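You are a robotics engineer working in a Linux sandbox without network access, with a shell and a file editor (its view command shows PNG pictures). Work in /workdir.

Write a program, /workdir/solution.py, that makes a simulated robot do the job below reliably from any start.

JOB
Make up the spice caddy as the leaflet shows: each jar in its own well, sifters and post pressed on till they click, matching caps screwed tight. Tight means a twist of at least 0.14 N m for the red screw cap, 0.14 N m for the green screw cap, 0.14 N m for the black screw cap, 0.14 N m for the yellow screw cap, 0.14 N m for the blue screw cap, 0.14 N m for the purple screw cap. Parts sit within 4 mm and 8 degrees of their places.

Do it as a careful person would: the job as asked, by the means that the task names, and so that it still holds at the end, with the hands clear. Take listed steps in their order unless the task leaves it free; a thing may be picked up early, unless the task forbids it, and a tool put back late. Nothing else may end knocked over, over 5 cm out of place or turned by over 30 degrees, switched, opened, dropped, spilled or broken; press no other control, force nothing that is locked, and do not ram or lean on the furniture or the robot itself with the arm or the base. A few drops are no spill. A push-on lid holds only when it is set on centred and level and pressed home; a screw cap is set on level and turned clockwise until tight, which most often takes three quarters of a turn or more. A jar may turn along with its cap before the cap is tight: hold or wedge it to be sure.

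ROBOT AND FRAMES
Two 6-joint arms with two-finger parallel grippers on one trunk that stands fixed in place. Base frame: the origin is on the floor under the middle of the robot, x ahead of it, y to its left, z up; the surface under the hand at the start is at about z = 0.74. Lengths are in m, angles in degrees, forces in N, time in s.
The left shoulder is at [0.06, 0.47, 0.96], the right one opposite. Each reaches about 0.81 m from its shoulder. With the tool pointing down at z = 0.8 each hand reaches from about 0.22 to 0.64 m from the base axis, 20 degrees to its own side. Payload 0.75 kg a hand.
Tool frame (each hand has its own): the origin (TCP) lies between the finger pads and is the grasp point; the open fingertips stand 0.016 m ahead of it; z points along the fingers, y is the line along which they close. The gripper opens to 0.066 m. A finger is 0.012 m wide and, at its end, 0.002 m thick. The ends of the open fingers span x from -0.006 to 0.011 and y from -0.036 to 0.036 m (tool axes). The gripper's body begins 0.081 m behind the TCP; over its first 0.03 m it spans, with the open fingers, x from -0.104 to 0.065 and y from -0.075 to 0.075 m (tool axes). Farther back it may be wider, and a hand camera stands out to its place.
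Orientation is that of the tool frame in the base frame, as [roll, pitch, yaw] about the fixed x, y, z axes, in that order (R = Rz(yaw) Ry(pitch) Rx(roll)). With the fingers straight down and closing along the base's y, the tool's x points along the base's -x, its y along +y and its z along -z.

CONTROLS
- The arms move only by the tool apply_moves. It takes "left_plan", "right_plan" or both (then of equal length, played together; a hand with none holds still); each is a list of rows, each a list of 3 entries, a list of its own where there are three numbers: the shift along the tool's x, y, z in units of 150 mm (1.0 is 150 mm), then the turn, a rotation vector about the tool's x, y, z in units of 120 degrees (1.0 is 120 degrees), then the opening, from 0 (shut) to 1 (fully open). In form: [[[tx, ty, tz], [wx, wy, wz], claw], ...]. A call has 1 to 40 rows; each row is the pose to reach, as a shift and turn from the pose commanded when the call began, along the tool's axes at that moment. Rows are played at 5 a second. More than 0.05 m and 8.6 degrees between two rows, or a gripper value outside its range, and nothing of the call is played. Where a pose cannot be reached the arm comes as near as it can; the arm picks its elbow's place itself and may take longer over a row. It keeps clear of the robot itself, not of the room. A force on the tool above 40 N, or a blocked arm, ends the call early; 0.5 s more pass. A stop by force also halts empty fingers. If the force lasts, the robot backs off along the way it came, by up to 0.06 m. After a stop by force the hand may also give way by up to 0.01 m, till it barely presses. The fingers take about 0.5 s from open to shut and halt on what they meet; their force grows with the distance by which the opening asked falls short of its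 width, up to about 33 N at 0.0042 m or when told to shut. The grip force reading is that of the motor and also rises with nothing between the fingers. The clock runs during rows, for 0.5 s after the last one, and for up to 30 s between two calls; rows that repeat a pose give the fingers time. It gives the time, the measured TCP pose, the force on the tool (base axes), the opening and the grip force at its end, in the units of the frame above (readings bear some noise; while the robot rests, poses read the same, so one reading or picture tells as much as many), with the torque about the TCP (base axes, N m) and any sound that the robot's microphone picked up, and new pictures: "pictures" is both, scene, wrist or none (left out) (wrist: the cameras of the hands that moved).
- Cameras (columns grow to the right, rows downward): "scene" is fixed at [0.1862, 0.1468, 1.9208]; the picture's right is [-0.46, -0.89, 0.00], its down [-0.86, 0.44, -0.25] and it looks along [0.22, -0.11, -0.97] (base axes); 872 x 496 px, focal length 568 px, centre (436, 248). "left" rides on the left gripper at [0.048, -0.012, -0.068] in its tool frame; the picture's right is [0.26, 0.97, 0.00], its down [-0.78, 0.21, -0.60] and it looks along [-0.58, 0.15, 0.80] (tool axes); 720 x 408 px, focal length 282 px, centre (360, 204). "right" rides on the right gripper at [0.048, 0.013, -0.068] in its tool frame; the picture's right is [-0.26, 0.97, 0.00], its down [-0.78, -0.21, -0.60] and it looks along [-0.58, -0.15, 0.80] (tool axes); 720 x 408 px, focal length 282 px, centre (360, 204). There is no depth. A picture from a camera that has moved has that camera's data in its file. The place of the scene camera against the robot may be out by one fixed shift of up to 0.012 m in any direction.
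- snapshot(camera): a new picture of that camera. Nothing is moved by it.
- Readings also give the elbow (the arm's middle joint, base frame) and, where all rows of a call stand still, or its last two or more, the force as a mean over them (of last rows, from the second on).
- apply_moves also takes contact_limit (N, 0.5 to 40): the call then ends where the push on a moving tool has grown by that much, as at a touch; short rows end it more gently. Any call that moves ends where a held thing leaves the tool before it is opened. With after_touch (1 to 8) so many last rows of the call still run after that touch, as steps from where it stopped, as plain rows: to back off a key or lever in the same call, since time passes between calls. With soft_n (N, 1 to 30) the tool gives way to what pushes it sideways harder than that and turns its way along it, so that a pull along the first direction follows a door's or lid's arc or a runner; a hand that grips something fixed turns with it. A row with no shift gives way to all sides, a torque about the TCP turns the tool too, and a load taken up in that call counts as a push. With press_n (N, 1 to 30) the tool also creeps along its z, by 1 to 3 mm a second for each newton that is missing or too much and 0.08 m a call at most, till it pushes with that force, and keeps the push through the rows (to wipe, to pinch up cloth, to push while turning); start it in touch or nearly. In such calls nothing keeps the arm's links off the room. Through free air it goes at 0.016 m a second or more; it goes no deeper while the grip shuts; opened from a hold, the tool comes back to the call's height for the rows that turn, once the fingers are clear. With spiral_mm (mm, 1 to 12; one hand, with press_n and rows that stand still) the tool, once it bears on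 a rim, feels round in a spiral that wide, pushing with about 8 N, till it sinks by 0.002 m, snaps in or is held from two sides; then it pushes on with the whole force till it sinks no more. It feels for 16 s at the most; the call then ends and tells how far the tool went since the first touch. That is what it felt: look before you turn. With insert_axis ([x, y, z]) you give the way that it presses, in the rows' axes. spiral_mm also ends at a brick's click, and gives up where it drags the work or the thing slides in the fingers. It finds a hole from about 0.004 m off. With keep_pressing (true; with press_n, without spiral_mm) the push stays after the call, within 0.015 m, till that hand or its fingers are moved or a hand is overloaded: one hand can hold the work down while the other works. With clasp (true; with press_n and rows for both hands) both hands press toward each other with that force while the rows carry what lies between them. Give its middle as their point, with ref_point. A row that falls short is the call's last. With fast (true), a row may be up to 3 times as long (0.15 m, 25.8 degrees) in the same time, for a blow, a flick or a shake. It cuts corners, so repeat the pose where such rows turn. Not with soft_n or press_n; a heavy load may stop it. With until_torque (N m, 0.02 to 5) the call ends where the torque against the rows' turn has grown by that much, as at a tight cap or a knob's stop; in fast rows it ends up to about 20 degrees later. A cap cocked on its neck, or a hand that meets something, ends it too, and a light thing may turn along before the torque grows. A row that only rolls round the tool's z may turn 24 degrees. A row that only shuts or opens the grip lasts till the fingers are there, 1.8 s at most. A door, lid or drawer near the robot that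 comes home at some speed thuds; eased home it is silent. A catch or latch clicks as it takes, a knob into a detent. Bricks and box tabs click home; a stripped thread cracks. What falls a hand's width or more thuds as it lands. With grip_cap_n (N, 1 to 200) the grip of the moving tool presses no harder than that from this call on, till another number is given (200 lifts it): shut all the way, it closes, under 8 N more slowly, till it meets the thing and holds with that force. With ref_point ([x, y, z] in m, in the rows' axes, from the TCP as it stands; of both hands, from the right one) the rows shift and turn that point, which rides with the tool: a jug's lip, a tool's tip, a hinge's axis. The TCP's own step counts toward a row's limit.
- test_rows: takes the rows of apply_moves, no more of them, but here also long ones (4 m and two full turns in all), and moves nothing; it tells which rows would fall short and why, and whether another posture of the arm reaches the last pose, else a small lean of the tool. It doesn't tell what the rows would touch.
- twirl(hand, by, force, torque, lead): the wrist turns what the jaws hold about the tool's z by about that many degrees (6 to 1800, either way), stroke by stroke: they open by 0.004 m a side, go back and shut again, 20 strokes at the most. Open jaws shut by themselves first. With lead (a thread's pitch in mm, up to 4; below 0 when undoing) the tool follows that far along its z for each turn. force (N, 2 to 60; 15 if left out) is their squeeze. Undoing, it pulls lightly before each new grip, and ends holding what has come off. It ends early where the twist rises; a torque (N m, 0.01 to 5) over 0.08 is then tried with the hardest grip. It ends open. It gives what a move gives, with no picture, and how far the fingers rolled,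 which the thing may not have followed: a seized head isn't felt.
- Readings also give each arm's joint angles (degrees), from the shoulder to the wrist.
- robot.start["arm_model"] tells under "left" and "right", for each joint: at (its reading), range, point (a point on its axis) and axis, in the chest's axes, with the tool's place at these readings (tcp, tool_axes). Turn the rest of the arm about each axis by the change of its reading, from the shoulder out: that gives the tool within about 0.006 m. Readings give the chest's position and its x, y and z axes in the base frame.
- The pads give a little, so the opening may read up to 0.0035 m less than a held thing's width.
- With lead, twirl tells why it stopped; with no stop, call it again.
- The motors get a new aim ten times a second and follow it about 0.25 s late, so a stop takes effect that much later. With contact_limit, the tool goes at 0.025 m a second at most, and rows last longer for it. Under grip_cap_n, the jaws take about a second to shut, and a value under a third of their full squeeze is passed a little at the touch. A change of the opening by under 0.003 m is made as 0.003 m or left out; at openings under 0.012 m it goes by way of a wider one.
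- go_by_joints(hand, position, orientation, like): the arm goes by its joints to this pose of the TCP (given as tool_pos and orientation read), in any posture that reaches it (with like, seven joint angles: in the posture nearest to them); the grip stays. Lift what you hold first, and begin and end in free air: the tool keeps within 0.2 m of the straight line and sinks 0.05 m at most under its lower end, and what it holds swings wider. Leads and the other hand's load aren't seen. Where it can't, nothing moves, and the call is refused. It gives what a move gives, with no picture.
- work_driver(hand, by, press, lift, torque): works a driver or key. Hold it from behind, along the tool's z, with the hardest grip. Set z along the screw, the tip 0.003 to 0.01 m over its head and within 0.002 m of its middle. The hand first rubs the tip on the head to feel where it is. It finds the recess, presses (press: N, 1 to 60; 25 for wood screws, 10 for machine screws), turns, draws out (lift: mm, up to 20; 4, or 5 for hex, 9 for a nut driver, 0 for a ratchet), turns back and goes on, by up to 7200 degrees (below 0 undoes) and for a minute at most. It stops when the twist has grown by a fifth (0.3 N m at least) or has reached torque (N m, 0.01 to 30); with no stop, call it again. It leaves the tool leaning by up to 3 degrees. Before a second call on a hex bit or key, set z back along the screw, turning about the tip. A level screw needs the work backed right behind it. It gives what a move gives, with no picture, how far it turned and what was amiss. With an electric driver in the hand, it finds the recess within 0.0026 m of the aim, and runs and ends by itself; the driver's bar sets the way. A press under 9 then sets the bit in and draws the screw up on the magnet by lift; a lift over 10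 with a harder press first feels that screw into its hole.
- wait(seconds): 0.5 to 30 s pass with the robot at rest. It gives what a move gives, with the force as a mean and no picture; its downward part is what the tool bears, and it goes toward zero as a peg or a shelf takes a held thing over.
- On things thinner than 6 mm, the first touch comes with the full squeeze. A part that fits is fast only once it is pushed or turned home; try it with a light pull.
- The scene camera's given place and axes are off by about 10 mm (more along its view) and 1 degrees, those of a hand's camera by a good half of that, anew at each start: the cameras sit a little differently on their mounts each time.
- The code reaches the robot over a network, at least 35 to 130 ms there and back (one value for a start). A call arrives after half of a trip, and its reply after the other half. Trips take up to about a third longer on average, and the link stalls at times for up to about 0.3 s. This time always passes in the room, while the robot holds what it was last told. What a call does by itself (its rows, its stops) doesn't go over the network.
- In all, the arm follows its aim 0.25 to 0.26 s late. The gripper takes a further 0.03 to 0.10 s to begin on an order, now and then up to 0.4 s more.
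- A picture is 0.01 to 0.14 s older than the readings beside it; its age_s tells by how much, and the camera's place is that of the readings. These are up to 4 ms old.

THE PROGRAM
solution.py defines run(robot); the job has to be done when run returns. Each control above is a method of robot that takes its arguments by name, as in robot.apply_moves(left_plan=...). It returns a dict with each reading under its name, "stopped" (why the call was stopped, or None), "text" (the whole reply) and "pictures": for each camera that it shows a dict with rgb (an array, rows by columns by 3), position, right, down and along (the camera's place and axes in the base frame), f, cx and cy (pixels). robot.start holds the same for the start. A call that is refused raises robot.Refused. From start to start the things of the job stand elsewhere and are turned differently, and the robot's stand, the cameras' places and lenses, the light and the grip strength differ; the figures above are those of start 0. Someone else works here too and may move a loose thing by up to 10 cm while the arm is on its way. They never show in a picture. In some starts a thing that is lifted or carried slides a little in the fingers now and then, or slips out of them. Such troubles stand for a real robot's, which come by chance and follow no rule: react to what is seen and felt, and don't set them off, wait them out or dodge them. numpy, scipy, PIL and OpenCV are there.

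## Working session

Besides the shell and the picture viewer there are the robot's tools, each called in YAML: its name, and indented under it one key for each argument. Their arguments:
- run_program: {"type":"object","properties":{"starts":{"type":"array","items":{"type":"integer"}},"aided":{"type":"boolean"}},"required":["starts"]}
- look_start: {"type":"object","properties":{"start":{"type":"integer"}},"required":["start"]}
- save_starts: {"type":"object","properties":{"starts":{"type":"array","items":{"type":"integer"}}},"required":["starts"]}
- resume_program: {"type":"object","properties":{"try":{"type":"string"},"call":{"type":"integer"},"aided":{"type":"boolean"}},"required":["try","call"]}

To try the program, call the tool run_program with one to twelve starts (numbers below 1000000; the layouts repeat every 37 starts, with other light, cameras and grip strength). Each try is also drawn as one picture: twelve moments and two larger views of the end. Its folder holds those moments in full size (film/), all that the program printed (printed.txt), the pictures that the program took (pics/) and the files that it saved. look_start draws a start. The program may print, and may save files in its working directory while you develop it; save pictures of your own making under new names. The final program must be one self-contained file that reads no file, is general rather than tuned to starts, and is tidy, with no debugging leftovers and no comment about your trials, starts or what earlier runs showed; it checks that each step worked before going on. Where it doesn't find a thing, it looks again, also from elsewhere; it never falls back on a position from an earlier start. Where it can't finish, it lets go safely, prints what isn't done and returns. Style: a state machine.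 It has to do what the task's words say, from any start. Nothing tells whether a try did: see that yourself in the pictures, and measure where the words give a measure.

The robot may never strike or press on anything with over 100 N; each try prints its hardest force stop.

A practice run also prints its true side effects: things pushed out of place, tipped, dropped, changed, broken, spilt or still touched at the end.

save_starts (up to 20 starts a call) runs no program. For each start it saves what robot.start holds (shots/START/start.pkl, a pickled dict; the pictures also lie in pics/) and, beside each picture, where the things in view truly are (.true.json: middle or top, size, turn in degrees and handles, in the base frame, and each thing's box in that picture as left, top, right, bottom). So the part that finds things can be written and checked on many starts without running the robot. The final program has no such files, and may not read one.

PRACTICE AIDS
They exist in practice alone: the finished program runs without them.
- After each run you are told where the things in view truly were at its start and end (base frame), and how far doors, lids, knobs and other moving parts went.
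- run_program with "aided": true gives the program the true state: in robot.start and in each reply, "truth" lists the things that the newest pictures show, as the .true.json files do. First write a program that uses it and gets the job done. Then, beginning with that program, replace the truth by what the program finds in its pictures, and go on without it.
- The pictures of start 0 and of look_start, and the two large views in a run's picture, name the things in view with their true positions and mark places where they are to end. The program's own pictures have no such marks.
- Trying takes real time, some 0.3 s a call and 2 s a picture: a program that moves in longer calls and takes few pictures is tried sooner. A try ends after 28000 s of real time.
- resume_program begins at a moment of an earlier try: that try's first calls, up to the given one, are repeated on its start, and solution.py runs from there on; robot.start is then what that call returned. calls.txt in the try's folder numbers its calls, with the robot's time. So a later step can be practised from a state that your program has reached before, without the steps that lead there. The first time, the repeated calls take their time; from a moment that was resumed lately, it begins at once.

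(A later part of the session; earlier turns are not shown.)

```bash
cd /workdir; cat src/g_scout.py src/d_find.py
```

```text
# ---------------------------------------------------------------- looking around

def glances(points):
    """Points to be seen, each from four sides: the points and the directions to see them from."""
    sides = unit(turn(2, np.arange(4) * np.pi / 2 + np.pi / 4)[:, :, 0] + UP * 0.9)
    return np.repeat(points, 4, 0), np.tile(sides, (len(points), 1))


def features_of(part):
    """The points that tell a part's pose, and the directions to see them from."""
    if part.kind == "jar":
        faces = spun(part.pose, 4)
        points = np.r_[grid((-.016, 0, .016), (-LABEL_OUT,), (LABEL_HEIGHT,)), grid((-.014, .014), (.01,), (JAR_TOP,))]
        return carry(faces, points).reshape(-1, 3), np.repeat(unit(1.1 * UP - faces[:, :3, 1]), len(points), 0)
    if part.kind == "caddy":
        points, sides = glances(np.array([(part.pose @ layout)[:3, 2] for _, layout in prints_of("caddy", "")]))
    else:
        points, sides = glances(carry(part.pose, hull_of(part.kind)[::5]))
    return points, unit(sides + 0.7 * UP)


def sight_of(view, cameras, points, sides, free):
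    """How well cameras like the view's, at these poses, would show each point from its side."""
    pixels = np.int32(np.clip(view.project(inv(cameras), points), 0, np.array(free.shape[::-1]) - 1))
    rays = cameras[:, None, :3, 3] - points
    distance = norm(rays, axis=2)
    facing = np.maximum(0, (rays * sides).sum(2) / distance)
    return free[pixels[..., 1], pixels[..., 0]] * facing ** 4 * np.minimum(1, 0.18 / distance) ** 3


def vantages(room, arm, targets, seen, lowest, near, haste):
    """Postures from which the arm's camera adds most to what the seen views show of the targets."""
    (points, sides), chance, count, load = targets, room.chance, 2500, load_of(arm)
    shown = sum((sight_of(v, v.camera[None], points, sides, v.free)[0] for v in seen), np.zeros(len(points)))
    wanted, free = np.exp(-3 * (shown - shown.min())), cv2.erode(arm.last_view.free, np.ones((21, 21)))
    picked = chance.choice(len(points), count, p=wanted / wanted.sum())
    eyes = points[picked] + unit(sides[picked] + chance.normal(0, 0.35, (count, 3))) * chance.uniform(0.14, 0.3, (count, 1))
    rotations = pointing(*chance.uniform((-np.pi, 0, -np.pi), (np.pi, rad(40), np.pi), (count, 3)).T)
    poses = frame(rotations, eyes - rotations @ arm.mount[:3, 3])
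    poses[:, 2, 3] = np.maximum(poses[:, 2, 3], lowest)
    joints = arm.joints_for(poses)
    joints = joints[(joint_room(joints) > rad(6)) & (abs(joints[:, 3]) < rad(70))][:500]
    gains = sight_of(arm.last_view, arm.tool_at(joints) @ arm.mount, points, sides, free) @ wanted
    joints = joints[np.argsort(-gains / (1 + haste * abs(joints - near).max(1)))][:150]
    return joints[room.clearance(arm, joints, WIDEST, load=load) > 0.025][:4]


def borne_out(fit):
    """Whether the views show the part where the fit has it."""
    if fit.kind == "caddy":
        return fit.prints > 2.4
    return fit.outline > 0.5 and (fit.prints > 0.3 or not fit.prints_due)


class Scout:
    """Moves the arms about the room and keeps what is known of it up to date."""

    def __init__(self, room, arms):
        self.room, self.arms, self.at_work = room, arms, set(arms)
        self.views, self.sightings = [], []

    def missing(self):
        return [p for p in self.room.loose
                if p.pose is None and not p.given_up and all(arm.held is not p for arm in self.arms)]

    def lowest(self):
        """How low a hand may cross the table."""
        return TALLEST + 0.05 if self.missing() else 0.0

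    def park(self, arm):
        if arm in self.at_work:
            rest = frame(pointing(0), arm.shoulder * (1, 0.93, 1) + (0.24, 0, 0.07))
            self.follow_route(arm, arm.joints_for(rest))
            self.at_work.remove(arm)

    def follow_route(self, arm, joints):
        path = route(self.room, arm, joints, self.lowest())
        if path is None:
            raise Trouble("there is no clear way")
        arm.follow(path)

    def travel(self, arm, joints):
        """Takes an arm to a posture, the other one being out of its way."""
        for other in self.arms:
            if other is not arm:
                self.park(other)
        self.at_work.add(arm)
        self.follow_route(arm, joints)

    def look(self, arm, targets, seen, near=None, haste=0.15):
        """A new view that adds to the seen ones."""
        for joints in vantages(self.room, arm, targets, seen, self.lowest(), arm.read if near is None else near, haste):
            if route(self.room, arm, joints, self.lowest()) is not None:
                self.travel(arm, joints)
                break
        view = arm.view()
        if arm.held:
            view.mask(load_of(arm))
        return view

    def calibrate_on_caddy(self, arm):
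        """Views the caddy from all round, to learn where it is and what the arm's readings are out by."""
        caddy, seen, count = self.room.caddy, [], 0
        while count < 8:
            if len(seen) > 20:
                raise Trouble("the caddy is not to be seen")
            targets = features_of(caddy) if caddy.pose is not None else glances(grid((.42, .58), (-.1, .05, .2), (TABLE,)))
            seen.append(self.look(arm, targets, seen, haste=0.0))
            fit = find_caddy(seen[-1])
            if fit:
                count += 1
                self.sightings.append((0, fit.evidence[0]))
                guess = caddy.pose if caddy.pose is not None else on_table(fit.pose)
                caddy.pose, = calibrate(self.arms, [guess], self.sightings)
            D("cal", arm.side, fit and round(fit.prints, 1), deg(arm.read).round(), deg(arm.errors[:6]).round(1))  #D
        self.views += seen
        for view in self.views:
            view.place()

    def scan(self, arm, spots, count):
        """Adds views of those spots of the table that are open to view."""
        room = self.room
        covered = np.min([distance_to(p.kind, carry(inv(p.pose), spots)) for p in (room.caddy, room.leaflet)], 0) < 0
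        for _ in range(count):
            self.views.append(self.look(arm, glances(spots[~covered]), self.views))

    def scan_side(self, arm, count):
        across = np.arange(0.05, 0.69, 0.06) if arm.side == "left" else np.arange(0.05, -0.56, -0.06)
        self.scan(arm, grid(np.arange(0.27, 0.76, 0.06), across, (TABLE + 0.03,)), count)

    def find_prints(self):
        for part in self.missing():
            others = [p for p in self.room.things() if p.kind != "leaflet"]
            fit = part.kind != "post" and find_by_print(self.views, part.kind, part.name, others)
            if fit:
                part.pose = self.room.settled(part.kind, fit.pose)
                D("found", part, fit)  #D

    def find_post(self):
        room, post = self.room, self.room.part("post", "")
        fit = post in self.missing() and find_post(self.views, room.things(), (room.front, room.wall))
        if fit:
            post.pose = room.settled("post", fit.pose)
            D("found", post, fit)  #D

    def map_room(self):
        """Calibrates on all the parts found so far, then makes out the table, the pads and the leaflet."""
        room, sightings = self.room, []
        parts = [p for p in room.things() if prints_of(p.kind, p.name)]
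        fits = [Fit(self.views, p.kind, p.name, p.pose, spread=FLAT if p is room.caddy else LOOSE) for p in parts]
        for index, fit in enumerate(fits):
            sightings += [(index, e.of_prints()) for e in fit.evidence if e.prints > 0.3]
        for part, pose in zip(parts, calibrate(self.arms, [fit.pose for fit in fits], sightings)):
            part.pose = pose
        for view in self.views:
            view.place()
        room.front, room.wall = edges = find_table_edges(self.views, parts)
        colours = table_map(self.views, PAD, parts, edges)
        room.pads, leaflet = [Part("pad", pose=pose) for pose in find_pads(colours)], find_leaflet(colours)
        if leaflet is not None:
            room.leaflet.pose = leaflet
        for part in parts[1:]:
            part.pose = room.settled(part.kind, part.pose)
        D("room", np.round(edges, 3), len(room.pads), leaflet is not None and leaflet[:2, 3].round(3), room)  #D

    def update(self, part, views, spread=RESTING, priors=None):
        """Refines a part's pose if the views show it about where it was; gives the fit, else None."""
        fit = best_fit(views, part, [part.pose] if priors is None else priors, 9, spread)
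        if part.kind == "caddy" and not borne_out(fit):
            afresh = find_caddy(views[-1])
            fit = best_fit(views, part, [on_table(afresh.pose)], 9, spread) if afresh else fit
        D(" update", part, fit, "moved", ((fit.pose - part.pose)[:3, 3] * 1e3).round(1))  #D
        if not borne_out(fit):
            return None
        if part.kind == "caddy":
            self.room.move_caddy(fit.pose)
        part.pose = fit.pose
        return fit

    def examine(self, arm, part, views=(), near=None, spread=RESTING):
        """Measures a part from two or more sides; gives the views. A part that is not there goes missing."""
        views, near = list(views), arm.read if near is None else near
        for _ in range(4):
            views.append(self.look(arm, features_of(part), views, near, haste=0.6))
            fit = len(views) > 1 and self.update(part, views, spread)
            if fit and fit.witnesses > 1 and (part.kind != "caddy" or fit.prints > 4):
                break
        if not fit:
            if part.kind != "caddy" and not part.done:
                part.last_seen, part.pose = part.centre, None
            raise Trouble(f"the {part} is not where it was")
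        return views

    def check_hold(self, arm):
        """Measures how the held part sits in the fingers; gives the view, the part masked out."""
        view, part = arm.view(), arm.held
        axis = unit(arm.in_hand[:3, 2] * (1, 0, 1))
        axes = view.tool @ frame(turn(1, np.arctan2(axis[0], axis[2])))
        fit = best_fit([view], part, [view.tool @ arm.in_hand], 6, HELD, axes)
        if fit.outline < 0.7:
            slips = [view.tool @ frame(turn(1, pitch), (x, 0, z)) @ arm.in_hand
                     for pitch, x, z in grid(rad([-24, -12, 0, 12, 24]), (-.006, 0, .006), (-.004, .004, .012))]
            fit = max(fit, best_fit([view], part, slips, 6, HELD, axes), key=lambda f: f.support)
        D(" hold", part, fit, "slid", (to_twist(inv(view.tool) @ fit.pose @ inv(arm.in_hand)) * np.repeat([57.3, 1e3], 3)).round(1), arm.width)  #D
        if not borne_out(fit):
            raise Trouble(f"the {part} is not to be seen in the hand")
        arm.in_hand = inv(view.tool) @ fit.pose
        view.mask(load_of(arm))
        return view


# ---------------------------------------------------------------- finding parts

def word_poses(view, kind, name, homography):
    """Poses of a part that put its print where a word is seen, given that the word runs level."""
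    layout = next(layout for word, layout in prints_of(kind, name) if word == name)[:3]
    pitch, reach = norm(layout[:, 0]), 0.6 * stencil(name)[1][0]
    rays = view.rays(mapped(homography, [(-reach, 0), (reach, 0)]))
    if rays[:, 2].max() > -0.1:
        return []
    first, last = rays / -rays[:, 2:]
    middle = view.camera[:3, 3] + (first + last) * reach * pitch / norm(last - first)
    across, slopes = unit(last - first), rad(np.arange(-45, 136, 3))[:, None]
    downs = np.cos(slopes) * np.cross(across, UP) - np.sin(slopes) * UP
    pixels = view.project(inv(view.camera), np.r_[[middle], middle + downs * pitch])
    miss = norm(pixels[1:] - pixels[0] - homography[:2, 1], axis=1) / norm(homography[:2, 1])
    likely = (miss < 0.35) & (miss <= np.roll(miss, 1)) & (miss < np.roll(miss, -1))
    if kind != "jar":
        likely &= slopes[:, 0] < rad(50)
    a, b = unit(layout[:, :2].T)
    on_part = inv(frame(np.c_[a, b, np.cross(a, b)], layout[:, 2]))
    return [frame(np.c_[across, down, np.cross(across, down)], middle) @ on_part for down in downs[likely]]


def explained(view, pixel, parts):
    """Whether a print of one of the parts lies at this pixel."""
    spots = [(p.pose @ layout)[:3, 2] for p in parts for _, layout in prints_of(p.kind, p.name)]
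    return bool(spots) and norm(view.project(inv(view.camera), spots) - pixel, axis=1).min() < 7


def level_map(view, middle, pitch, half):
    """The map from a level grid round a point to the picture, and which cells are seen well."""
    layout = print_at(middle, (1, 0, 0), (0, 1, 0), pitch)
    homography = view.lens @ inv(view.camera)[:3] @ layout
    x, y, z = middle - view.camera[:3, 3]
    x, y = x + pitch * np.arange(-half[0], half[0] + 1), y + pitch * np.arange(-half[1], half[1] + 1)[:, None]
    ahead = x * view.camera[0, 2] + y * view.camera[1, 2] + z * view.camera[2, 2] > 0
    return homography, ahead & (x * x + y * y < 3 * z * z) & (cut_out(view.free * 255, homography, half) > 250)


def peaks_in(scores, least, apart):
    """Rows and columns of the local maxima above least, the best first."""
    tops = np.argwhere((scores > least) & (scores >= cv2.dilate(scores, np.ones((apart, apart)))))
    return tops[np.argsort(-scores[tuple(tops.T)])]


def guesses_in(view, kind, name):
    """(score, pixel, pose) for each place in a view where the part's print seems to be."""
    if kind != "sifter":
        if view.words is None:
            view.words = read_words(view.grey, view.arm.blur)
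        return [(score, homography[:2, 2], pose) for score, word, homography in view.words
                if word == name or kind == "caddy" for pose in word_poses(view, kind, word, homography)]
    if view.dots is None:
        middle = np.r_[carry(view.camera, UP * 0.15)[:2], TABLE + SIFTER_TOP + PAD / 2]
        homography, seen = level_map(view, middle, 0.001, (230, 230))
        flat = cut_out(view.grey, homography, (245, 245))
        sheet = cv2.GaussianBlur(np.pad(stencil(DOTS)[0], 10, "edge"), (0, 0), 1.0)
        yaws = rad([0, 11.25, 22.5, 33.75])
        scores = np.array([cv2.matchTemplate(flat, cut_out(sheet, slide(24, 24) @ turn(2, -yaw), (15, 15)),
                                             cv2.TM_CCOEFF_NORMED) * seen for yaw in yaws])
        view.dots = [(scores[:, row, column].max(), mapped(homography, (column - 230, row - 230)),
                      frame(turn(2, yaws[scores[:, row, column].argmax()]),
                            middle + np.r_[column - 230, row - 230, 0] / 1000 - UP * SIFTER_TOP))
                     for row, column in peaks_in(scores.max(0), 0.6, 25)[:8]]
    return view.dots


def credible(fit):
    """Whether the fit is that of a real part which rests on something."""
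    return (fit.witnesses >= 2 and fit.outline > 0.56 and (fit.prints > 0.7 or fit.kind == "post")
            and -0.005 < floor_of(fit.kind, fit.pose) < 0.135)


def find_caddy(view):
    """The fit of the caddy to one view, or None."""
    for _, _, pose in guesses_in(view, "caddy", ""):
        fit = Fit([view], "caddy", "", pose, (25, 10, 3))
        if fit.prints > 2.4:
            return fit
    return None


def find_by_print(views, kind, name, others):
    """The best supported fit of a jar, cap or sifter that is none of the other parts."""
    guesses = sorted(((score, view, pixel, pose) for view in views
                      for score, pixel, pose in guesses_in(view, kind, name)), key=lambda g: -g[0])
    fits, tried = [], 0
    for _, view, pixel, pose in guesses:
        if not -0.03 < floor_of(kind, pose) < 0.14 or explained(view, pixel, others + fits):
            continue
        fit = Fit([view], kind, name, pose, (4, 3))
        if fit.prints > 0.4:
            tried += 1
            fit = Fit(views, kind, name, fit.pose, (14, 6, 3, 2))
            apart = [norm(centre_of(kind, fit.pose) - centre_of(p.kind, p.pose)) for p in others]
            if credible(fit) and min(apart, default=1) > 0.02:
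                fits.append(fit)
        if tried > 12 or (fits and kind == "sifter"):
            break
    return max(fits, key=lambda f: f.support, default=None)


MAP_MIDDLE, MAP_PITCH, MAP_HALF = np.array([0.52, 0.1]), 0.004, (100, 180)


def table_map(views, height, parts, edges=None):
    """Log colours of a level plane: the median of the views, without the parts and cut to the table."""
    layers = []
    for view in views:
        homography, seen = level_map(view, np.r_[MAP_MIDDLE, TABLE + height], MAP_PITCH, MAP_HALF)
        covered = np.zeros_like(view.free)
        for part in parts:
            pixels = view.project(inv(view.camera) @ part.pose, hull_of(part.kind))
            cv2.fillConvexPoly(covered, cv2.convexHull(np.int32(pixels)), 255)
        layer = np.minimum(cut_out(cv2.blur(view.rgb, (3, 3)), homography, MAP_HALF), 254)
        layer[~seen | (cut_out(covered, homography, MAP_HALF) > 0)] = 255
        layers.append(layer)
    layers = np.sort(layers, 0)
    count = (layers < 255).sum(0, keepdims=True)
    colours = np.take_along_axis(layers, np.maximum(count - 1, 0) // 2, 0)[0]
    blank = count[0, :, :, 0] == 0
    if edges:
        y, x = (np.indices(blank.shape).T * MAP_PITCH + (MAP_MIDDLE - np.multiply(MAP_HALF, MAP_PITCH))[::-1]).T
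        blank |= (x < edges[0]) | (y > edges[1] + 0.01) | (y < edges[1] - TABLE_WIDTH + 0.02)
    colours[blank] = np.median(colours[~blank], 0)
    return np.log(np.float32(colours) + 3)


def best_places(image, yaws, score_of, count, apart):
    """The (score, pose on the table) at which score_of peaks on the table map, turned by each yaw."""
    half, maps = (max(MAP_HALF),) * 2, []
    for yaw in yaws:
        to_map = slide(*MAP_HALF) @ turn(2, yaw)
        turned = cv2.warpAffine(image, (to_map @ slide(-half[0], -half[1]))[:2], (2 * half[0] + 1,) * 2,
                                flags=cv2.INTER_LINEAR | cv2.WARP_INVERSE_MAP, borderMode=cv2.BORDER_REPLICATE)
        maps.append(cut_out(score_of(turned), slide(*half) @ turn(2, -yaw), MAP_HALF))
    best, which = np.max(maps, 0), np.argmax(maps, 0)
    return [(best[row, column],
             frame(turn(2, yaws[which[row, column]]),
                   np.r_[MAP_MIDDLE + (np.array([column, row]) - MAP_HALF) * MAP_PITCH, TABLE]))
            for row, column in peaks_in(best, 0, apart)[:count]]


def patch(image, x, y, size_x, size_y):
    """At each cell, the mean over a rectangle whose middle lies (x, y) m away."""
    x, y, size_x, size_y = np.int32(np.round(np.array([x, y, size_x, size_y]) / MAP_PITCH))
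    return np.roll(cv2.blur(image, (size_x | 1, size_y | 1)), (-y, -x), (0, 1))


def find_table_edges(views, parts):
    """The x of the table's front edge and the y of the wall at its left."""
    colours = table_map(views, 0, parts)
    wood = colours[..., 0] - colours[..., 2]
    edges = []
    for axis, sign, low, high, steps in ((0, 1, 0.13, 0.38, np.median(np.diff(wood[70:290], axis=1), 0)),
                                         (1, -1, 0.56, 0.81, np.median(np.diff(wood[:, 50:150], axis=0), 1))):
        places = MAP_MIDDLE[axis] + (np.arange(len(steps)) + 0.5 - MAP_HALF[axis]) * MAP_PITCH
        steps = np.maximum(sign * steps, 1e-6) * ((places > low) & (places < high))
        top = np.convolve(steps, (1, 1, 1), "same").argmax()
        edges.append(np.average(places[top - 1:top + 2], weights=steps[top - 1:top + 2]))
    return edges


def find_pads(colours):
    """The poses of the mat and the board, which the parts may lie on."""
    def framed(image):
        sides = [patch(image, *(out * (PAD_HALF + 0.005)), *size) - patch(image, *(out * (PAD_HALF - 0.005)), *size)
                 for out in np.r_[np.eye(2), -np.eye(2)] for size in [(1 - abs(out)) * PAD_HALF * 1.8]]
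        return sum(np.sqrt(norm(side, axis=2)) for side in sides) / 4
    hues = colours - 0.6 * colours.mean(2, keepdims=True)
    return [pose for score, pose in best_places(hues, rad(np.arange(-21, 22, 1.5)), framed, 2, 111) if score > 0.3]


def find_leaflet(colours):
    """The pose of the middle of the leaflet's lower edge."""
    def pale_behind(image):
        return patch(image, 0.005, 0, 0, 2 * LEAFLET_HALF[1]) - patch(image, -0.005, 0, 0, 2 * LEAFLET_HALF[1])
    places = best_places(colours[..., 2] - 0.7 * colours[..., 0], rad(np.arange(-21, 22, 1.5)), pale_behind, 30, 21)
    return next((pose for _, pose in places if 0.6 < pose[0, 3] < 0.88 and -0.2 < pose[1, 3] < 0.25), None)


def fit_post(views, guesses):
    """The best fit of the post from some guesses, each taken either way round."""
    about = frame(turn(0, np.pi), UP * POST_TOP)
    for reaches in ((10, 8, 6, 4, 3), (6, 4, 3, 2)):
        best = max((Fit(views, "post", "", pose, reaches) for guess in guesses for pose in (guess, guess @ about)),
                   key=lambda fit: fit.support)
        guesses = [best.pose @ shift(z=along) for along in (-0.005, 0.005)]
    return best


def find_post(views, others, edges):
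    """The best supported fit of the post, found as a lying dumbbell that is redder than the table."""
    def dumbbell(image):
        inside = (patch(image, 0, 0, 0.09, 0.012) + patch(image, 0.058, 0, 0.026, 0.026)
                  + patch(image, -0.058, 0, 0.026, 0.026))
        around = sum(patch(image, 0, 0.022 * side, 0.09, 0.008) + patch(image, 0.088 * side, 0, 0.02, 0.026)
                     for side in (1, -1))
        return inside / 3 - around / 4
    colours = table_map(views, 0.022, others, edges)
    redness = colours[..., 0] - colours[..., 1]
    redness = np.clip((redness - np.median(redness) - 0.03) / 0.1, 0, 1)
    for _, place in best_places(redness, rad(np.arange(0, 180, 5)), dumbbell, 3, 9):
        near = sorted(views, key=lambda v: norm(carry(v.camera, UP * 0.15) - place[:3, 3]))[:10]
        lying = place @ frame(turn(1, np.pi / 2), UP * 0.02)
        best = fit_post(near, [lying @ shift(z=along - POST_TOP / 2) for along in (-0.014, 0, 0.014)])
        if credible(best):
            return best
    return None
```

```bash
cd /workdir; cat src/f_plan.py
```

```text
# ---------------------------------------------------------------- the room

# Solids of each kind of thing: middle, half size and the radius of the upright edges.
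SOLIDS = {
    "jar": [((0, 0, JAR_BODY / 2), (JAR_HALF, JAR_HALF, JAR_BODY / 2), .004), ((0, 0, .093), (.019, .019, .011), .019)],
    "sifter": [((0, 0, SIFTER_TOP / 2), (SIFTER_RADIUS, SIFTER_RADIUS, SIFTER_TOP / 2), SIFTER_RADIUS)],
    "cap": [((0, 0, CAP_TOP / 2), (CAP_RADIUS, CAP_RADIUS, CAP_TOP / 2), CAP_RADIUS)],
    "post": [((0, 0, .014), (.016, .016, .014), .016), ((0, 0, .07), (.009, .009, .05), .009),
             ((0, 0, .13), (.016, .016, .014), .016)],
    "caddy": [((0, 0, CADDY_TOP / 2), (*CADDY_HALF, CADDY_TOP / 2), 0), ((0, 0, PIN_TOP / 2), (.006, .006, PIN_TOP / 2), 0)],
    "pad": [((0, 0, 0), (*PAD_HALF, PAD - 0.003), .012)],
    "leaflet": [((.12 + x / 2, 0, z / 2), (.12 - x / 2, LEAFLET_HALF[1] + .015, z / 2), 0)
                for z in (.03, .06, .09, .13, .18, .26) for x in [0.85 * (z - .03) * np.tan(LEAFLET_LEAN)]],
}
TALLEST = TABLE + PAD + JAR_TOP
SIGHT = 0.08
MOST_FAILURES = 7
SEAT_HEIGHT = {"jar": WELL_FLOOR, "sifter": 0.095, "cap": -0.006, "post": CADDY_TOP}
FLAT_WITHIN = {"jar": 5, "sifter": 10, "cap": 8, "post": 2}


def box_distance(points, middle, half, corner=0.0):
    beyond = abs(points - middle) - half + (corner, corner, 0)
    level = norm(np.maximum(beyond[..., :2], 0), axis=-1) + np.minimum(beyond[..., :2].max(-1), 0) - corner
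    height = beyond[..., 2]
    return np.hypot(np.maximum(level, 0), np.maximum(height, 0)) + np.minimum(np.maximum(level, height), 0)


def distance_to(kind, points):
    return np.min([box_distance(points, *solid) for solid in SOLIDS[kind]], 0)


class Part:
    """A thing on the table; its pose is None while it is in a hand or not known."""

    def __init__(self, kind, name="", pose=None):
        self.kind, self.name, self.pose = kind, name, pose
        self.last_seen, self.clicked, self.done, self.moves, self.failures = None, False, False, 0, 0

    def __str__(self):
        return f"{self.name.lower()} {self.kind}".strip()

    @property
    def step(self):
        """The leaflet's step in which the part is fitted."""
        return 2 + (self.name in SPICES[3:]) if self.kind == "jar" else {"sifter": 4, "cap": 5, "post": 6}[self.kind]

    @property
    def given_up(self):
        return self.failures > MOST_FAILURES

    @property
    def centre(self):
        return centre_of(self.kind, self.pose)


class Room:
    """What is known of the table and the things on it."""

    def __init__(self, fitter):
        self.fitter, self.front, self.wall = fitter, 0.2, 0.59
        self.chance = np.random.default_rng(0)
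        self.caddy, self.leaflet, self.pads = Part("caddy"), Part("leaflet", pose=shift(0.66, 0.08, TABLE)), []
        self.loose = [Part(kind, name) for kind in ("jar", "sifter", "cap") for name in SPICES] + [Part("post")]

    def part(self, kind, name):
        return next(p for p in self.loose if (p.kind, p.name) == (kind, name))

    def base_of(self, part):
        """The thing that a part is fitted to."""
        below = {"sifter": "jar", "cap": "sifter"}.get(part.kind)
        return self.part(below, part.name) if below else self.caddy

    def seat_of(self, part):
        """The pose in which a part is let go of; a cap has yet to be screwed down from there."""
        place = WELLS[part.name] if part.kind == "jar" else TCP
        return levelled(self.base_of(part).pose @ shift(*place + UP * SEAT_HEIGHT[part.kind]))

    def move_caddy(self, pose):
        for part in self.loose:
            if part.done:
                part.pose = pose @ inv(self.caddy.pose) @ part.pose
        self.caddy.pose = pose

    def settled(self, kind, pose):
        """The pose, put flat on the table or pad if it all but is."""
        flat = levelled(pose)
        gap = TABLE + floor_of(kind, flat) - self.ground(centre_of(kind, flat))
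        return shift(z=-gap) @ flat if abs(gap) < 0.004 and abs(pose[2, :3]).max() > np.cos(rad(FLAT_WITHIN[kind])) else pose

    def things(self, without=()):
        return [p for p in (self.caddy, self.leaflet, *self.loose) if p.pose is not None and p not in without]

    def distances(self, points, without=(), ground=True):
        """From each point to the nearest obstacle, up to SIGHT. The table may be all but touched."""
        x, y, z = np.moveaxis(points, -1, 0)
        fixed = [np.full(x.shape, SIGHT), self.wall + 0.004 - y,
                 box_distance(points, (self.front, self.wall, 1.015), (0.265, 0.052, 0.02)),
                 box_distance(points, (0, 0, 0), (0.175, 1, 0.845)),
                 np.maximum(y - self.wall + TABLE_WIDTH + 0.05, z - TALLEST)]
        nearest = np.min(fixed + [z - TABLE + 0.003] * ground, 0)
        for thing in self.things(without) + self.pads * ground:
            size = SIGHT + max(norm(np.abs(middle) + half) for middle, half, _ in SOLIDS[thing.kind])
            near = (abs(x - thing.pose[0, 3]) < size) & (abs(y - thing.pose[1, 3]) < size) & (z < thing.pose[2, 3] + size)
            if near.any():
                nearest[near] = np.minimum(nearest[near], distance_to(thing.kind, carry(inv(thing.pose), points[near])))
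        return nearest

    def clearance(self, arm, joints, opening, without=(), load=None):
        """How near the arm comes to anything at each posture; load holds points that ride with the tool."""
        points, radii = arm_points(arm, joints, opening, load)
        return (self.distances(points, without) - radii).min(-1)

    def ground(self, points):
        """The height of the table or pad under points."""
        under = [box_distance(carry(inv(pad.pose), points) * (1, 1, 0), *SOLIDS["pad"][0]) < 0 for pad in self.pads]
        return TABLE + PAD * np.any(under + [np.zeros(points.shape[:-1], bool)], 0)


@lru_cache(None)
def hand_model():
    """Points on the hand (tool frame), how each goes along y with the opening, and their radii."""
    sections = np.array(FINGER_SECTIONS)[::-1]
    finger = []
    for z in (.016, .009, .001, -.008, -.018, -.029, -.041, -.055, -.069):
        low, high, thick = (np.interp(z, sections[:, 0], sections[:, k]) for k in (1, 2, 3))
        finger += [(low, 0, z), (high, 0, z), (low, .7 * thick, z), (high, .7 * thick, z), ((low + high) / 2, thick, z)]
    body = np.r_[grid((-.026, .026), np.linspace(-.075, .075, 7), (-.081,)), grid((-.026, .026), (-.075, .075), (-.106,)),
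                 grid((.04, .065), (-.036, -.012, .012, .036), (-.066,)), grid((.067,), (-.036, .036), (-.095,)),
                 grid((-.104, -.083, -.062), (-.023, .023), (-.098,)), grid((-.104,), (-.023, .023), (-.137,))]
    wrist = grid((0,), (0,), (-.125, -.16, -.2))
    counts = [len(finger), len(finger), len(body), len(wrist)]
    return (np.r_[finger, np.multiply(finger, (1, -1, 1)), body, wrist],
            np.repeat([0.5, -0.5, 0, 0], counts)[:, None] * (0, 1, 0), np.repeat([0, 0, 0, 0.036], counts))


def arm_points(arm, joints, opening, load=None):
    """Balls that cover the hand, its load and the forearm at each posture: middles and radii."""
    points, spread, radii = hand_model()
    poses = arm.tool_at(joints)
    wrist, elbow = carry(poses, -UP * HAND)[:, None], elbow_of(arm.side, joints)[:, None]
    groups = [carry(poses, points + spread * np.reshape(opening, (-1, 1, 1))),
              wrist + (elbow - wrist) * np.linspace(0.15, 1, 6)[:, None],
              carry(poses, np.zeros((0, 3)) if load is None else load)]
    return np.concatenate(groups, 1), np.r_[radii, np.full(6, 0.034), np.zeros(groups[2].shape[1])]


def load_of(arm):
    return carry(arm.in_hand, hull_of(arm.held.kind)) if arm.held else None


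def route(room, arm, goal, lowest=0.0):
    """A clear path of joint readings to the goal's, no higher than it needs to be, or None."""
    ends, load, opening = np.array([arm.read, goal]), load_of(arm), max(arm.width, arm.claw * WIDEST)
    poses, at_ends = arm.tool_at(ends), room.clearance(arm, ends, opening, load=load)

    def climb(pose, height):
        top = arm.within_reach(shift(z=max(0, height - pose[2, 3])) @ pose)
        return arm.joints_for(between(pose, top, 4)[1:])

    def judged(vias):
        """How much clearance the path through the vias lacks, whether it is safe, and the path."""
        path = in_steps(np.r_[ends[:1], np.clip(vias, JOINT_LOW, JOINT_HIGH), ends[1:]], rad(1))
        marks = carry(arm.tool_at(path), grid((-.1, .1), (0,), (0, .05)))
        travel = norm(np.diff(marks, axis=0), axis=2).max(1)
        samples = resampled(np.c_[path, np.r_[0, np.cumsum(travel)]], travel / 0.015)
        gone, clear = samples[:, 6], room.clearance(arm, samples[:, :6], opening, load=load)
        needed = np.minimum(0.022, np.minimum(at_ends[0] + gone * 0.1, at_ends[1] + gone[::-1] * 0.1) - 0.005)
        lack = np.maximum(0, needed - clear)
        return (lack ** 2).sum(), lack.max() < 0.014 and clear.min() > min(0.004, *at_ends) - 0.002, path, vias

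    best = (np.inf,)
    heights = np.arange(max(poses[:, 2, 3].min(), lowest), 1.1, 0.03)
    for tucked, height in itertools.product((False, True), np.r_[heights, 1.1]):
        rise, fall = climb(poses[0], height), climb(poses[1], height)[::-1]
        middle = (rise[-1] + fall[0]) / 2
        if tucked:
            middle[1:5] = inverse(arm.side, frame(pointing(0), np.r_[arm.shoulder[:2] + (0.36, 0), height]))[1:5]
        best = min(best, judged(np.r_[rise, [middle], fall]), key=by_cost)
        if best[0] == 0:
            break
    for _ in range(250):
        if best[0] < 0.003 ** 2:
            break
        bump = np.exp(-0.5 * ((np.arange(7) - room.chance.integers(7)) / room.chance.uniform(0.3, 1.5)) ** 2)
        best = min(best, judged(best[3] + np.outer(bump, room.chance.normal(0, rad([3, 3, 3, 7, 6, 10])))), key=by_cost)
    if best[0]:  #D
        D("route margin", round(best[0] ** .5, 4), best[1], _, at_ends.round(3), poses[:, :3, 3].round(2).tolist())  #D
    return best[2] if best[1] else None


# ---------------------------------------------------------------- grasps and places

class Grasps:
    """The ways to hold one kind of part: tool poses in its frame, openings and costs."""

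    def __init__(self, kind):
        rows = []

        def add(spins, pitches, spot, pinch, width, cost, cants=(0,)):
            for spin, pitch, cant, spare in itertools.product(rad(spins), pitches, cants, (0.021, 0.01)):
                rotation = turn(2, spin) @ turn(1, np.pi - rad(pitch))
                square, canted = (frame(rotation @ turn(0, rad(c)), spot) @ shift(*-np.array(pinch)) for c in (0, cant))
                rows.append((canted, square, width, min(WIDEST, width + spare), abs(pitch),
                             cost(pitch) + abs(cant) / 8 + (spare < 0.02) * 0.9))

        all_round, square_on = np.arange(0, 360, 15), np.arange(0, 360, 90)
        leans = np.array([0, 10, -10, 20, -20, 30, -30, 42, -42])
        if kind == "jar":
            def awkward(pitch):
                return abs(pitch) / 40 + 2.5 * (-65 < pitch < 0)
            add(square_on, np.arange(-30, 31, 15), UP * 0.072, TCP, 2 * JAR_HALF, awkward)
            add(square_on, np.r_[-135:-29:15, 30:136:15], UP * 0.058, TCP, 2 * JAR_HALF, awkward, (0, 12, -12))
        elif kind == "sifter":
            add(all_round, leans, UP * 0.0075, (0.0025, 0, 0.0112), 2 * SIFTER_RADIUS, lambda p: (p / 25) ** 2)
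        elif kind == "cap":
            add(all_round, leans, UP * 0.015, (0.001, 0, 0.004), 2 * CAP_RADIUS, lambda p: (p / 25) ** 2)
        elif kind == "post":
            pitches = np.r_[-120:-14:15, 0:121:15]
            add(all_round, pitches, UP * 0.13, (0.001, 0, 0.004), 0.032, lambda p: abs(p) / 90 + 0.5 * (p < 0))
            for height, depth in itertools.product((0.05, 0.072), (0.003, 0.011)):
                add(all_round, pitches[abs(pitches) >= 60], UP * height, (0.002, 0, depth), 0.017, lambda p: 1 + 80 * depth)
        else:
            add((90, 270), leans, (-0.04, -0.046, CADDY_TOP - 0.001), TCP, 0.035, lambda p: (p / 30) ** 2)
        self.poses, self.squared, self.widths, self.openings, self.pitches, self.costs = map(np.array, zip(*rows))


grasps_of = lru_cache(None)(Grasps)
BACK_OFF = {"jar": 0.065, "sifter": 0.04, "cap": 0.05, "post": 0.05, "caddy": 0.05}
SINK = {"jar": CADDY_TOP - WELL_FLOOR, "sifter": 0.009, "cap": 0.018, "post": PIN_TOP - CADDY_TOP, "caddy": 0.0}
STEEPEST_FIT = {"jar": 46, "sifter": 31, "cap": 31, "post": 61, "caddy": 90}


def posture_cost(arm, poses):
    """Small for tool poses that the arm takes with ease, infinite for those it cannot take."""
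    joints = arm.joints_for(poses)
    spare, lean = deg(joint_room(joints)), 180 - tilt_of(poses)
    cost = np.maximum(0, 1 - spare / 12) + (np.maximum(0, lean - 35) / 25) ** 2 + (joints[..., 3] / 2.5) ** 2
    return np.where((spare > 2) & (lean < 68), cost + 0.1 * abs(joints[..., 5]), np.inf)


def crowding_cost(room, arm, poses, backs, openings, without):
    """The cost of coming near things on the straight ways between tool poses and poses farther back."""
    clear = np.min([room.clearance(arm, arm.joints_for(poses + (backs - poses) * t), openings, without)
                    for t in (0, 0.3, 0.65, 1)], 0)
    points = arm_points(arm, arm.joints_for(poses), openings)[0]
    ample = np.clip(points[..., 2].min(1) - room.ground(poses[:, :3, 3]) + 0.003, 0.005, 0.012)
    under_sill = np.clip((points[..., 1].max(1) - room.wall + 0.07) / 0.03, 0, 1.5)
    return np.where(clear > 0.002, (np.maximum(0, ample - clear) / 0.005) ** 2 + under_sill, np.inf)


def best_of(room, arm, holds, goals, prices, rise, without):
    """The cheapest pair of a hold and a goal for a part, to be set down from rise above it."""
    poses = goals[None] @ holds[0][:, None]
    costs = holds[2][:, None] + prices + posture_cost(arm, poses)
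    costs[~arm.reaches(shift(z=rise) @ poses)] = np.inf
    order, best = cheapest(costs.ravel(), 1200), (np.inf, 0, None)
    for start in range(0, len(order), 100):
        i, j = np.unravel_index(order[start:start + 100], costs.shape)
        if costs[i[0], j[0]] >= best[0] - 0.1:
            break
        total = costs[i, j] + crowding_cost(room, arm, poses[i, j], shift(z=0.05) @ poses[i, j], holds[1][i] + 0.01, without)
        if total.min() < best[0]:
            best = total.min(), i[total.argmin()], goals[j[total.argmin()]]
    return best


def best_place(room, arm, part, holds, seat, avoid=()):
    """The cheapest way to put a part on its seat, or else down: (cost, hold's index, the part's pose).

    holds are tool poses in the part's frame, with the widths and the costs of these grips.
    """
    if seat is not None:
        goals = spun(seat, {"jar": 4, "caddy": 1}.get(part.kind, 24))
        beneath = [p for p in room.loose if p.done and p.name == part.name]
        return best_of(room, arm, holds, goals, 0, 0.012 + SINK[part.kind], [part] + beneath)
    best = (np.inf, 0, None)
    for places in {"jar": (standing_places, lying_places), "post": (lying_places,)}.get(part.kind, (standing_places,)):
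        if best[0] > 8:
            best = min(best, best_of(room, arm, holds, *places(room, arm, part, avoid), 0.012, [part]), key=by_cost)
    return best


def usable_grasps(room, arm, part):
    """The indices and costs of the best grasps by which the arm can take the part as it lies."""
    grasps = grasps_of(part.kind)
    poses = part.pose @ grasps.poses
    backs = poses @ shift(z=-BACK_OFF[part.kind])
    costs = np.where(arm.reaches(backs), grasps.costs + posture_cost(arm, poses), np.inf)
    chosen = np.argsort(costs)[:np.isfinite(costs).sum()]
    for some in np.array_split(chosen, len(chosen) // 150 + 1) if len(chosen) else ():
        costs[some] += crowding_cost(room, arm, poses[some], backs[some], grasps.openings[some], [part])
    chosen = np.argsort(costs)[:min(np.isfinite(costs).sum(), 80)]
    return chosen, costs[chosen]


def spun(poses, count):
    return (poses[..., None, :, :] @ frame(turn(2, np.arange(count) * 2 * np.pi / count))).reshape(-1, 4, 4)


def free_places(room, part, places, avoid):
    """The cost of the clutter round each pose of a part; infinite where it cannot rest."""
    core = carry(places, np.outer(np.linspace(0.15, 0.85, 3), UP) * HEIGHTS[part.kind])
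    around = (core[:, :, None] + turn(2, np.arange(8) * np.pi / 4)[:, :, 0] * 0.034).reshape(len(core), -1, 3)
    free = np.min([room.distances(core, [part], ground=False)]
                  + [distance_to("caddy", carry(inv(pose), core)) - 0.015 for pose in avoid], 0).min(1)
    good = (free > 0.038) & (np.ptp(room.ground(around), axis=1) == 0) & (around[..., 0].min(1) > room.front)
    return np.where(good, 40 * (SIGHT - free) + 0.5 * norm(core[:, 1] - part.last_seen, axis=1), np.inf)


def cheapest(costs, count):
    return np.argsort(costs)[:min(count, np.isfinite(costs).sum())]


def table_spots(room, arm):
    spots = grid(np.arange(room.front + 0.04, 0.68, 0.02), np.arange(-0.4, room.wall - 0.085, 0.02), (TABLE,))
    spots = spots[norm((spots - arm.shoulder)[:, :2], axis=1) < 0.7]
    return np.c_[spots[:, :2], room.ground(spots)]


def standing_places(room, arm, part, avoid):
    """Free, level places from which the fitting hand can take the part upright: poses and costs."""
    places = frame(origin=table_spots(room, arm))
    radius = norm((places[:, :3, 3] - room.fitter.shoulder)[:, :2], axis=1)
    costs = (3 + free_places(room, part, places, avoid) + np.clip(12 * (radius - 0.5), 0, 3)
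             + 20 * np.maximum(0, 0.33 - radius) + np.where((radius < 0.64) | (len(avoid) > 0), 0, np.inf))
    chosen = cheapest(costs, 60)[::3]
    return spun(places[chosen], 16), np.repeat(costs[chosen], 16)


def lying_places(room, arm, part, avoid):
    """Free places to lay the part down, best so that the fitting hand can take it slantwise by its top."""
    lying = frame(turn(1, -np.pi / 2), UP * hull_of(part.kind)[:, 0].max()) @ shift(z=-HEIGHTS[part.kind] / 2)
    grasps, spots, count = grasps_of(part.kind), table_spots(room, arm), 4 if part.kind == "jar" else 24
    from_above = (lying @ grasps.poses)[:, 2, 2] < 0.001 - np.sin(rad(grasps.pitches))
    poses, prices = [], []
    for heading in rad(np.arange(0, 360, 30)):
        places = frame(turn(2, heading), spots) @ lying
        clutter = free_places(room, part, places, avoid)
        places, clutter = places[np.isfinite(clutter)], clutter[np.isfinite(clutter)]
        for pitch, price in ((45, 6), (75, 13), (105, 18)):
            tools = places @ grasps.poses[np.where(from_above & (grasps.pitches == pitch), grasps.costs, np.inf).argmin()]
            backs = tools @ shift(z=-BACK_OFF[part.kind])
            costs = price + clutter + posture_cost(room.fitter, np.array([tools, backs])).mean(0)
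            some = cheapest(costs, 30)
            if len(some):
                costs = costs[some] + crowding_cost(room, room.fitter, tools[some], backs[some], 0.054, [part])
                poses += list(spun(places[some[cheapest(costs, 5)]], count))
                prices += list(np.repeat(costs[cheapest(costs, 5)], count))
    return np.reshape(poses, (-1, 4, 4)), np.array(prices)


def plan_move(room, arms, part, seat, avoid=()):
    """How to take the part to its seat, or else to a handier place: (arm, grasp's index, seat or None)."""
    grasps, plans = grasps_of(part.kind), []
    usable = [(arm, *usable_grasps(room, arm, part)) for arm in arms]
    for to_seat in (True, False) if seat is not None else (False,):
        for arm, chosen, costs in (u for u in usable if len(u[1])):
            if to_seat:
                costs = np.where(grasps.pitches[chosen] < STEEPEST_FIT[part.kind], costs, np.inf)
            cost, i, _ = best_place(room, arm, part, (grasps.squared[chosen], grasps.widths[chosen], costs),
                                    seat if to_seat else None, avoid)
            if np.isfinite(cost):
                plans.append((cost, arm, chosen[i], seat if to_seat else None))
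        if part.kind == "caddy" or (plans and (part.moves or min(plan[0] for plan in plans) < 4)):
            break
    D("plans", str(part), [(round(float(c), 1), a.side, int(grasps.pitches[g]), s is not None) for c, a, g, s in plans])  #D
    return min(plans, key=by_cost)[1:] if plans else None


def well_reach(poses):
    """For caddy poses, the distance from the left shoulder to the farthest well."""
    return norm((carry(poses, list(WELLS.values())) - SHOULDERS["left"])[..., :2], axis=-1).max(-1)


WELL_REACH = 0.583


def caddy_berth(room):
    """Where to slide the caddy so that the left hand can point straight down at every well."""
    start, best = room.caddy.pose, (np.inf, None)
    yaw = yaw_of(start)
    options = grid(np.arange(room.front + 0.09, 0.56, 0.005), np.arange(-0.02, 0.26, 0.005),
                   yaw + np.clip(-np.pi / 2 - yaw, -rad(20), rad(20)) * np.array([0, 0.5, 1]))
    poses = frame(turn(2, options[:, 2]), np.c_[options[:, :2], np.full(len(options), TABLE)])
    rims = carry(poses, hull_of("caddy")[::2] * (1, 1, 0))
    gaps = np.min([distance_to("pad", carry(inv(pad.pose), rims)).min(1) for pad in room.pads]
                  + [rims[..., 0].min(1) - room.front + 0.005], 0)
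    costs = (10 * norm(poses[:, :3, 3] - start[:3, 3], axis=1) + abs(options[:, 2] - yaw) + 150 * np.maximum(0, 0.016 - gaps)
             + 150 * np.maximum(0, well_reach(poses) - WELL_REACH + 0.012))
    costs[(gaps < 0.002) | (well_reach(poses) > WELL_REACH)] = np.inf
    for k in np.argsort(costs)[:min(150, np.isfinite(costs).sum())]:
        cost = costs[k] + 0.4 * len(in_the_way(room, poses[k]))
        if cost < best[0]:
            best = cost, poses[k]
    return best[1]


def in_the_way(room, berth):
    """The loose parts that the caddy would meet on its way to the berth."""
    track, parts = inv(between(room.caddy.pose, berth, 8)), []
    for part in room.loose:
        if part.pose is not None:
            gaps = distance_to("caddy", carry(track @ part.pose, hull_of(part.kind)) * (1, 1, 0) + UP * 0.02).min(1)
            if gaps.min() < np.clip(gaps[0] - 0.002, 0.004, 0.014):
                parts.append(part)
    return parts
```

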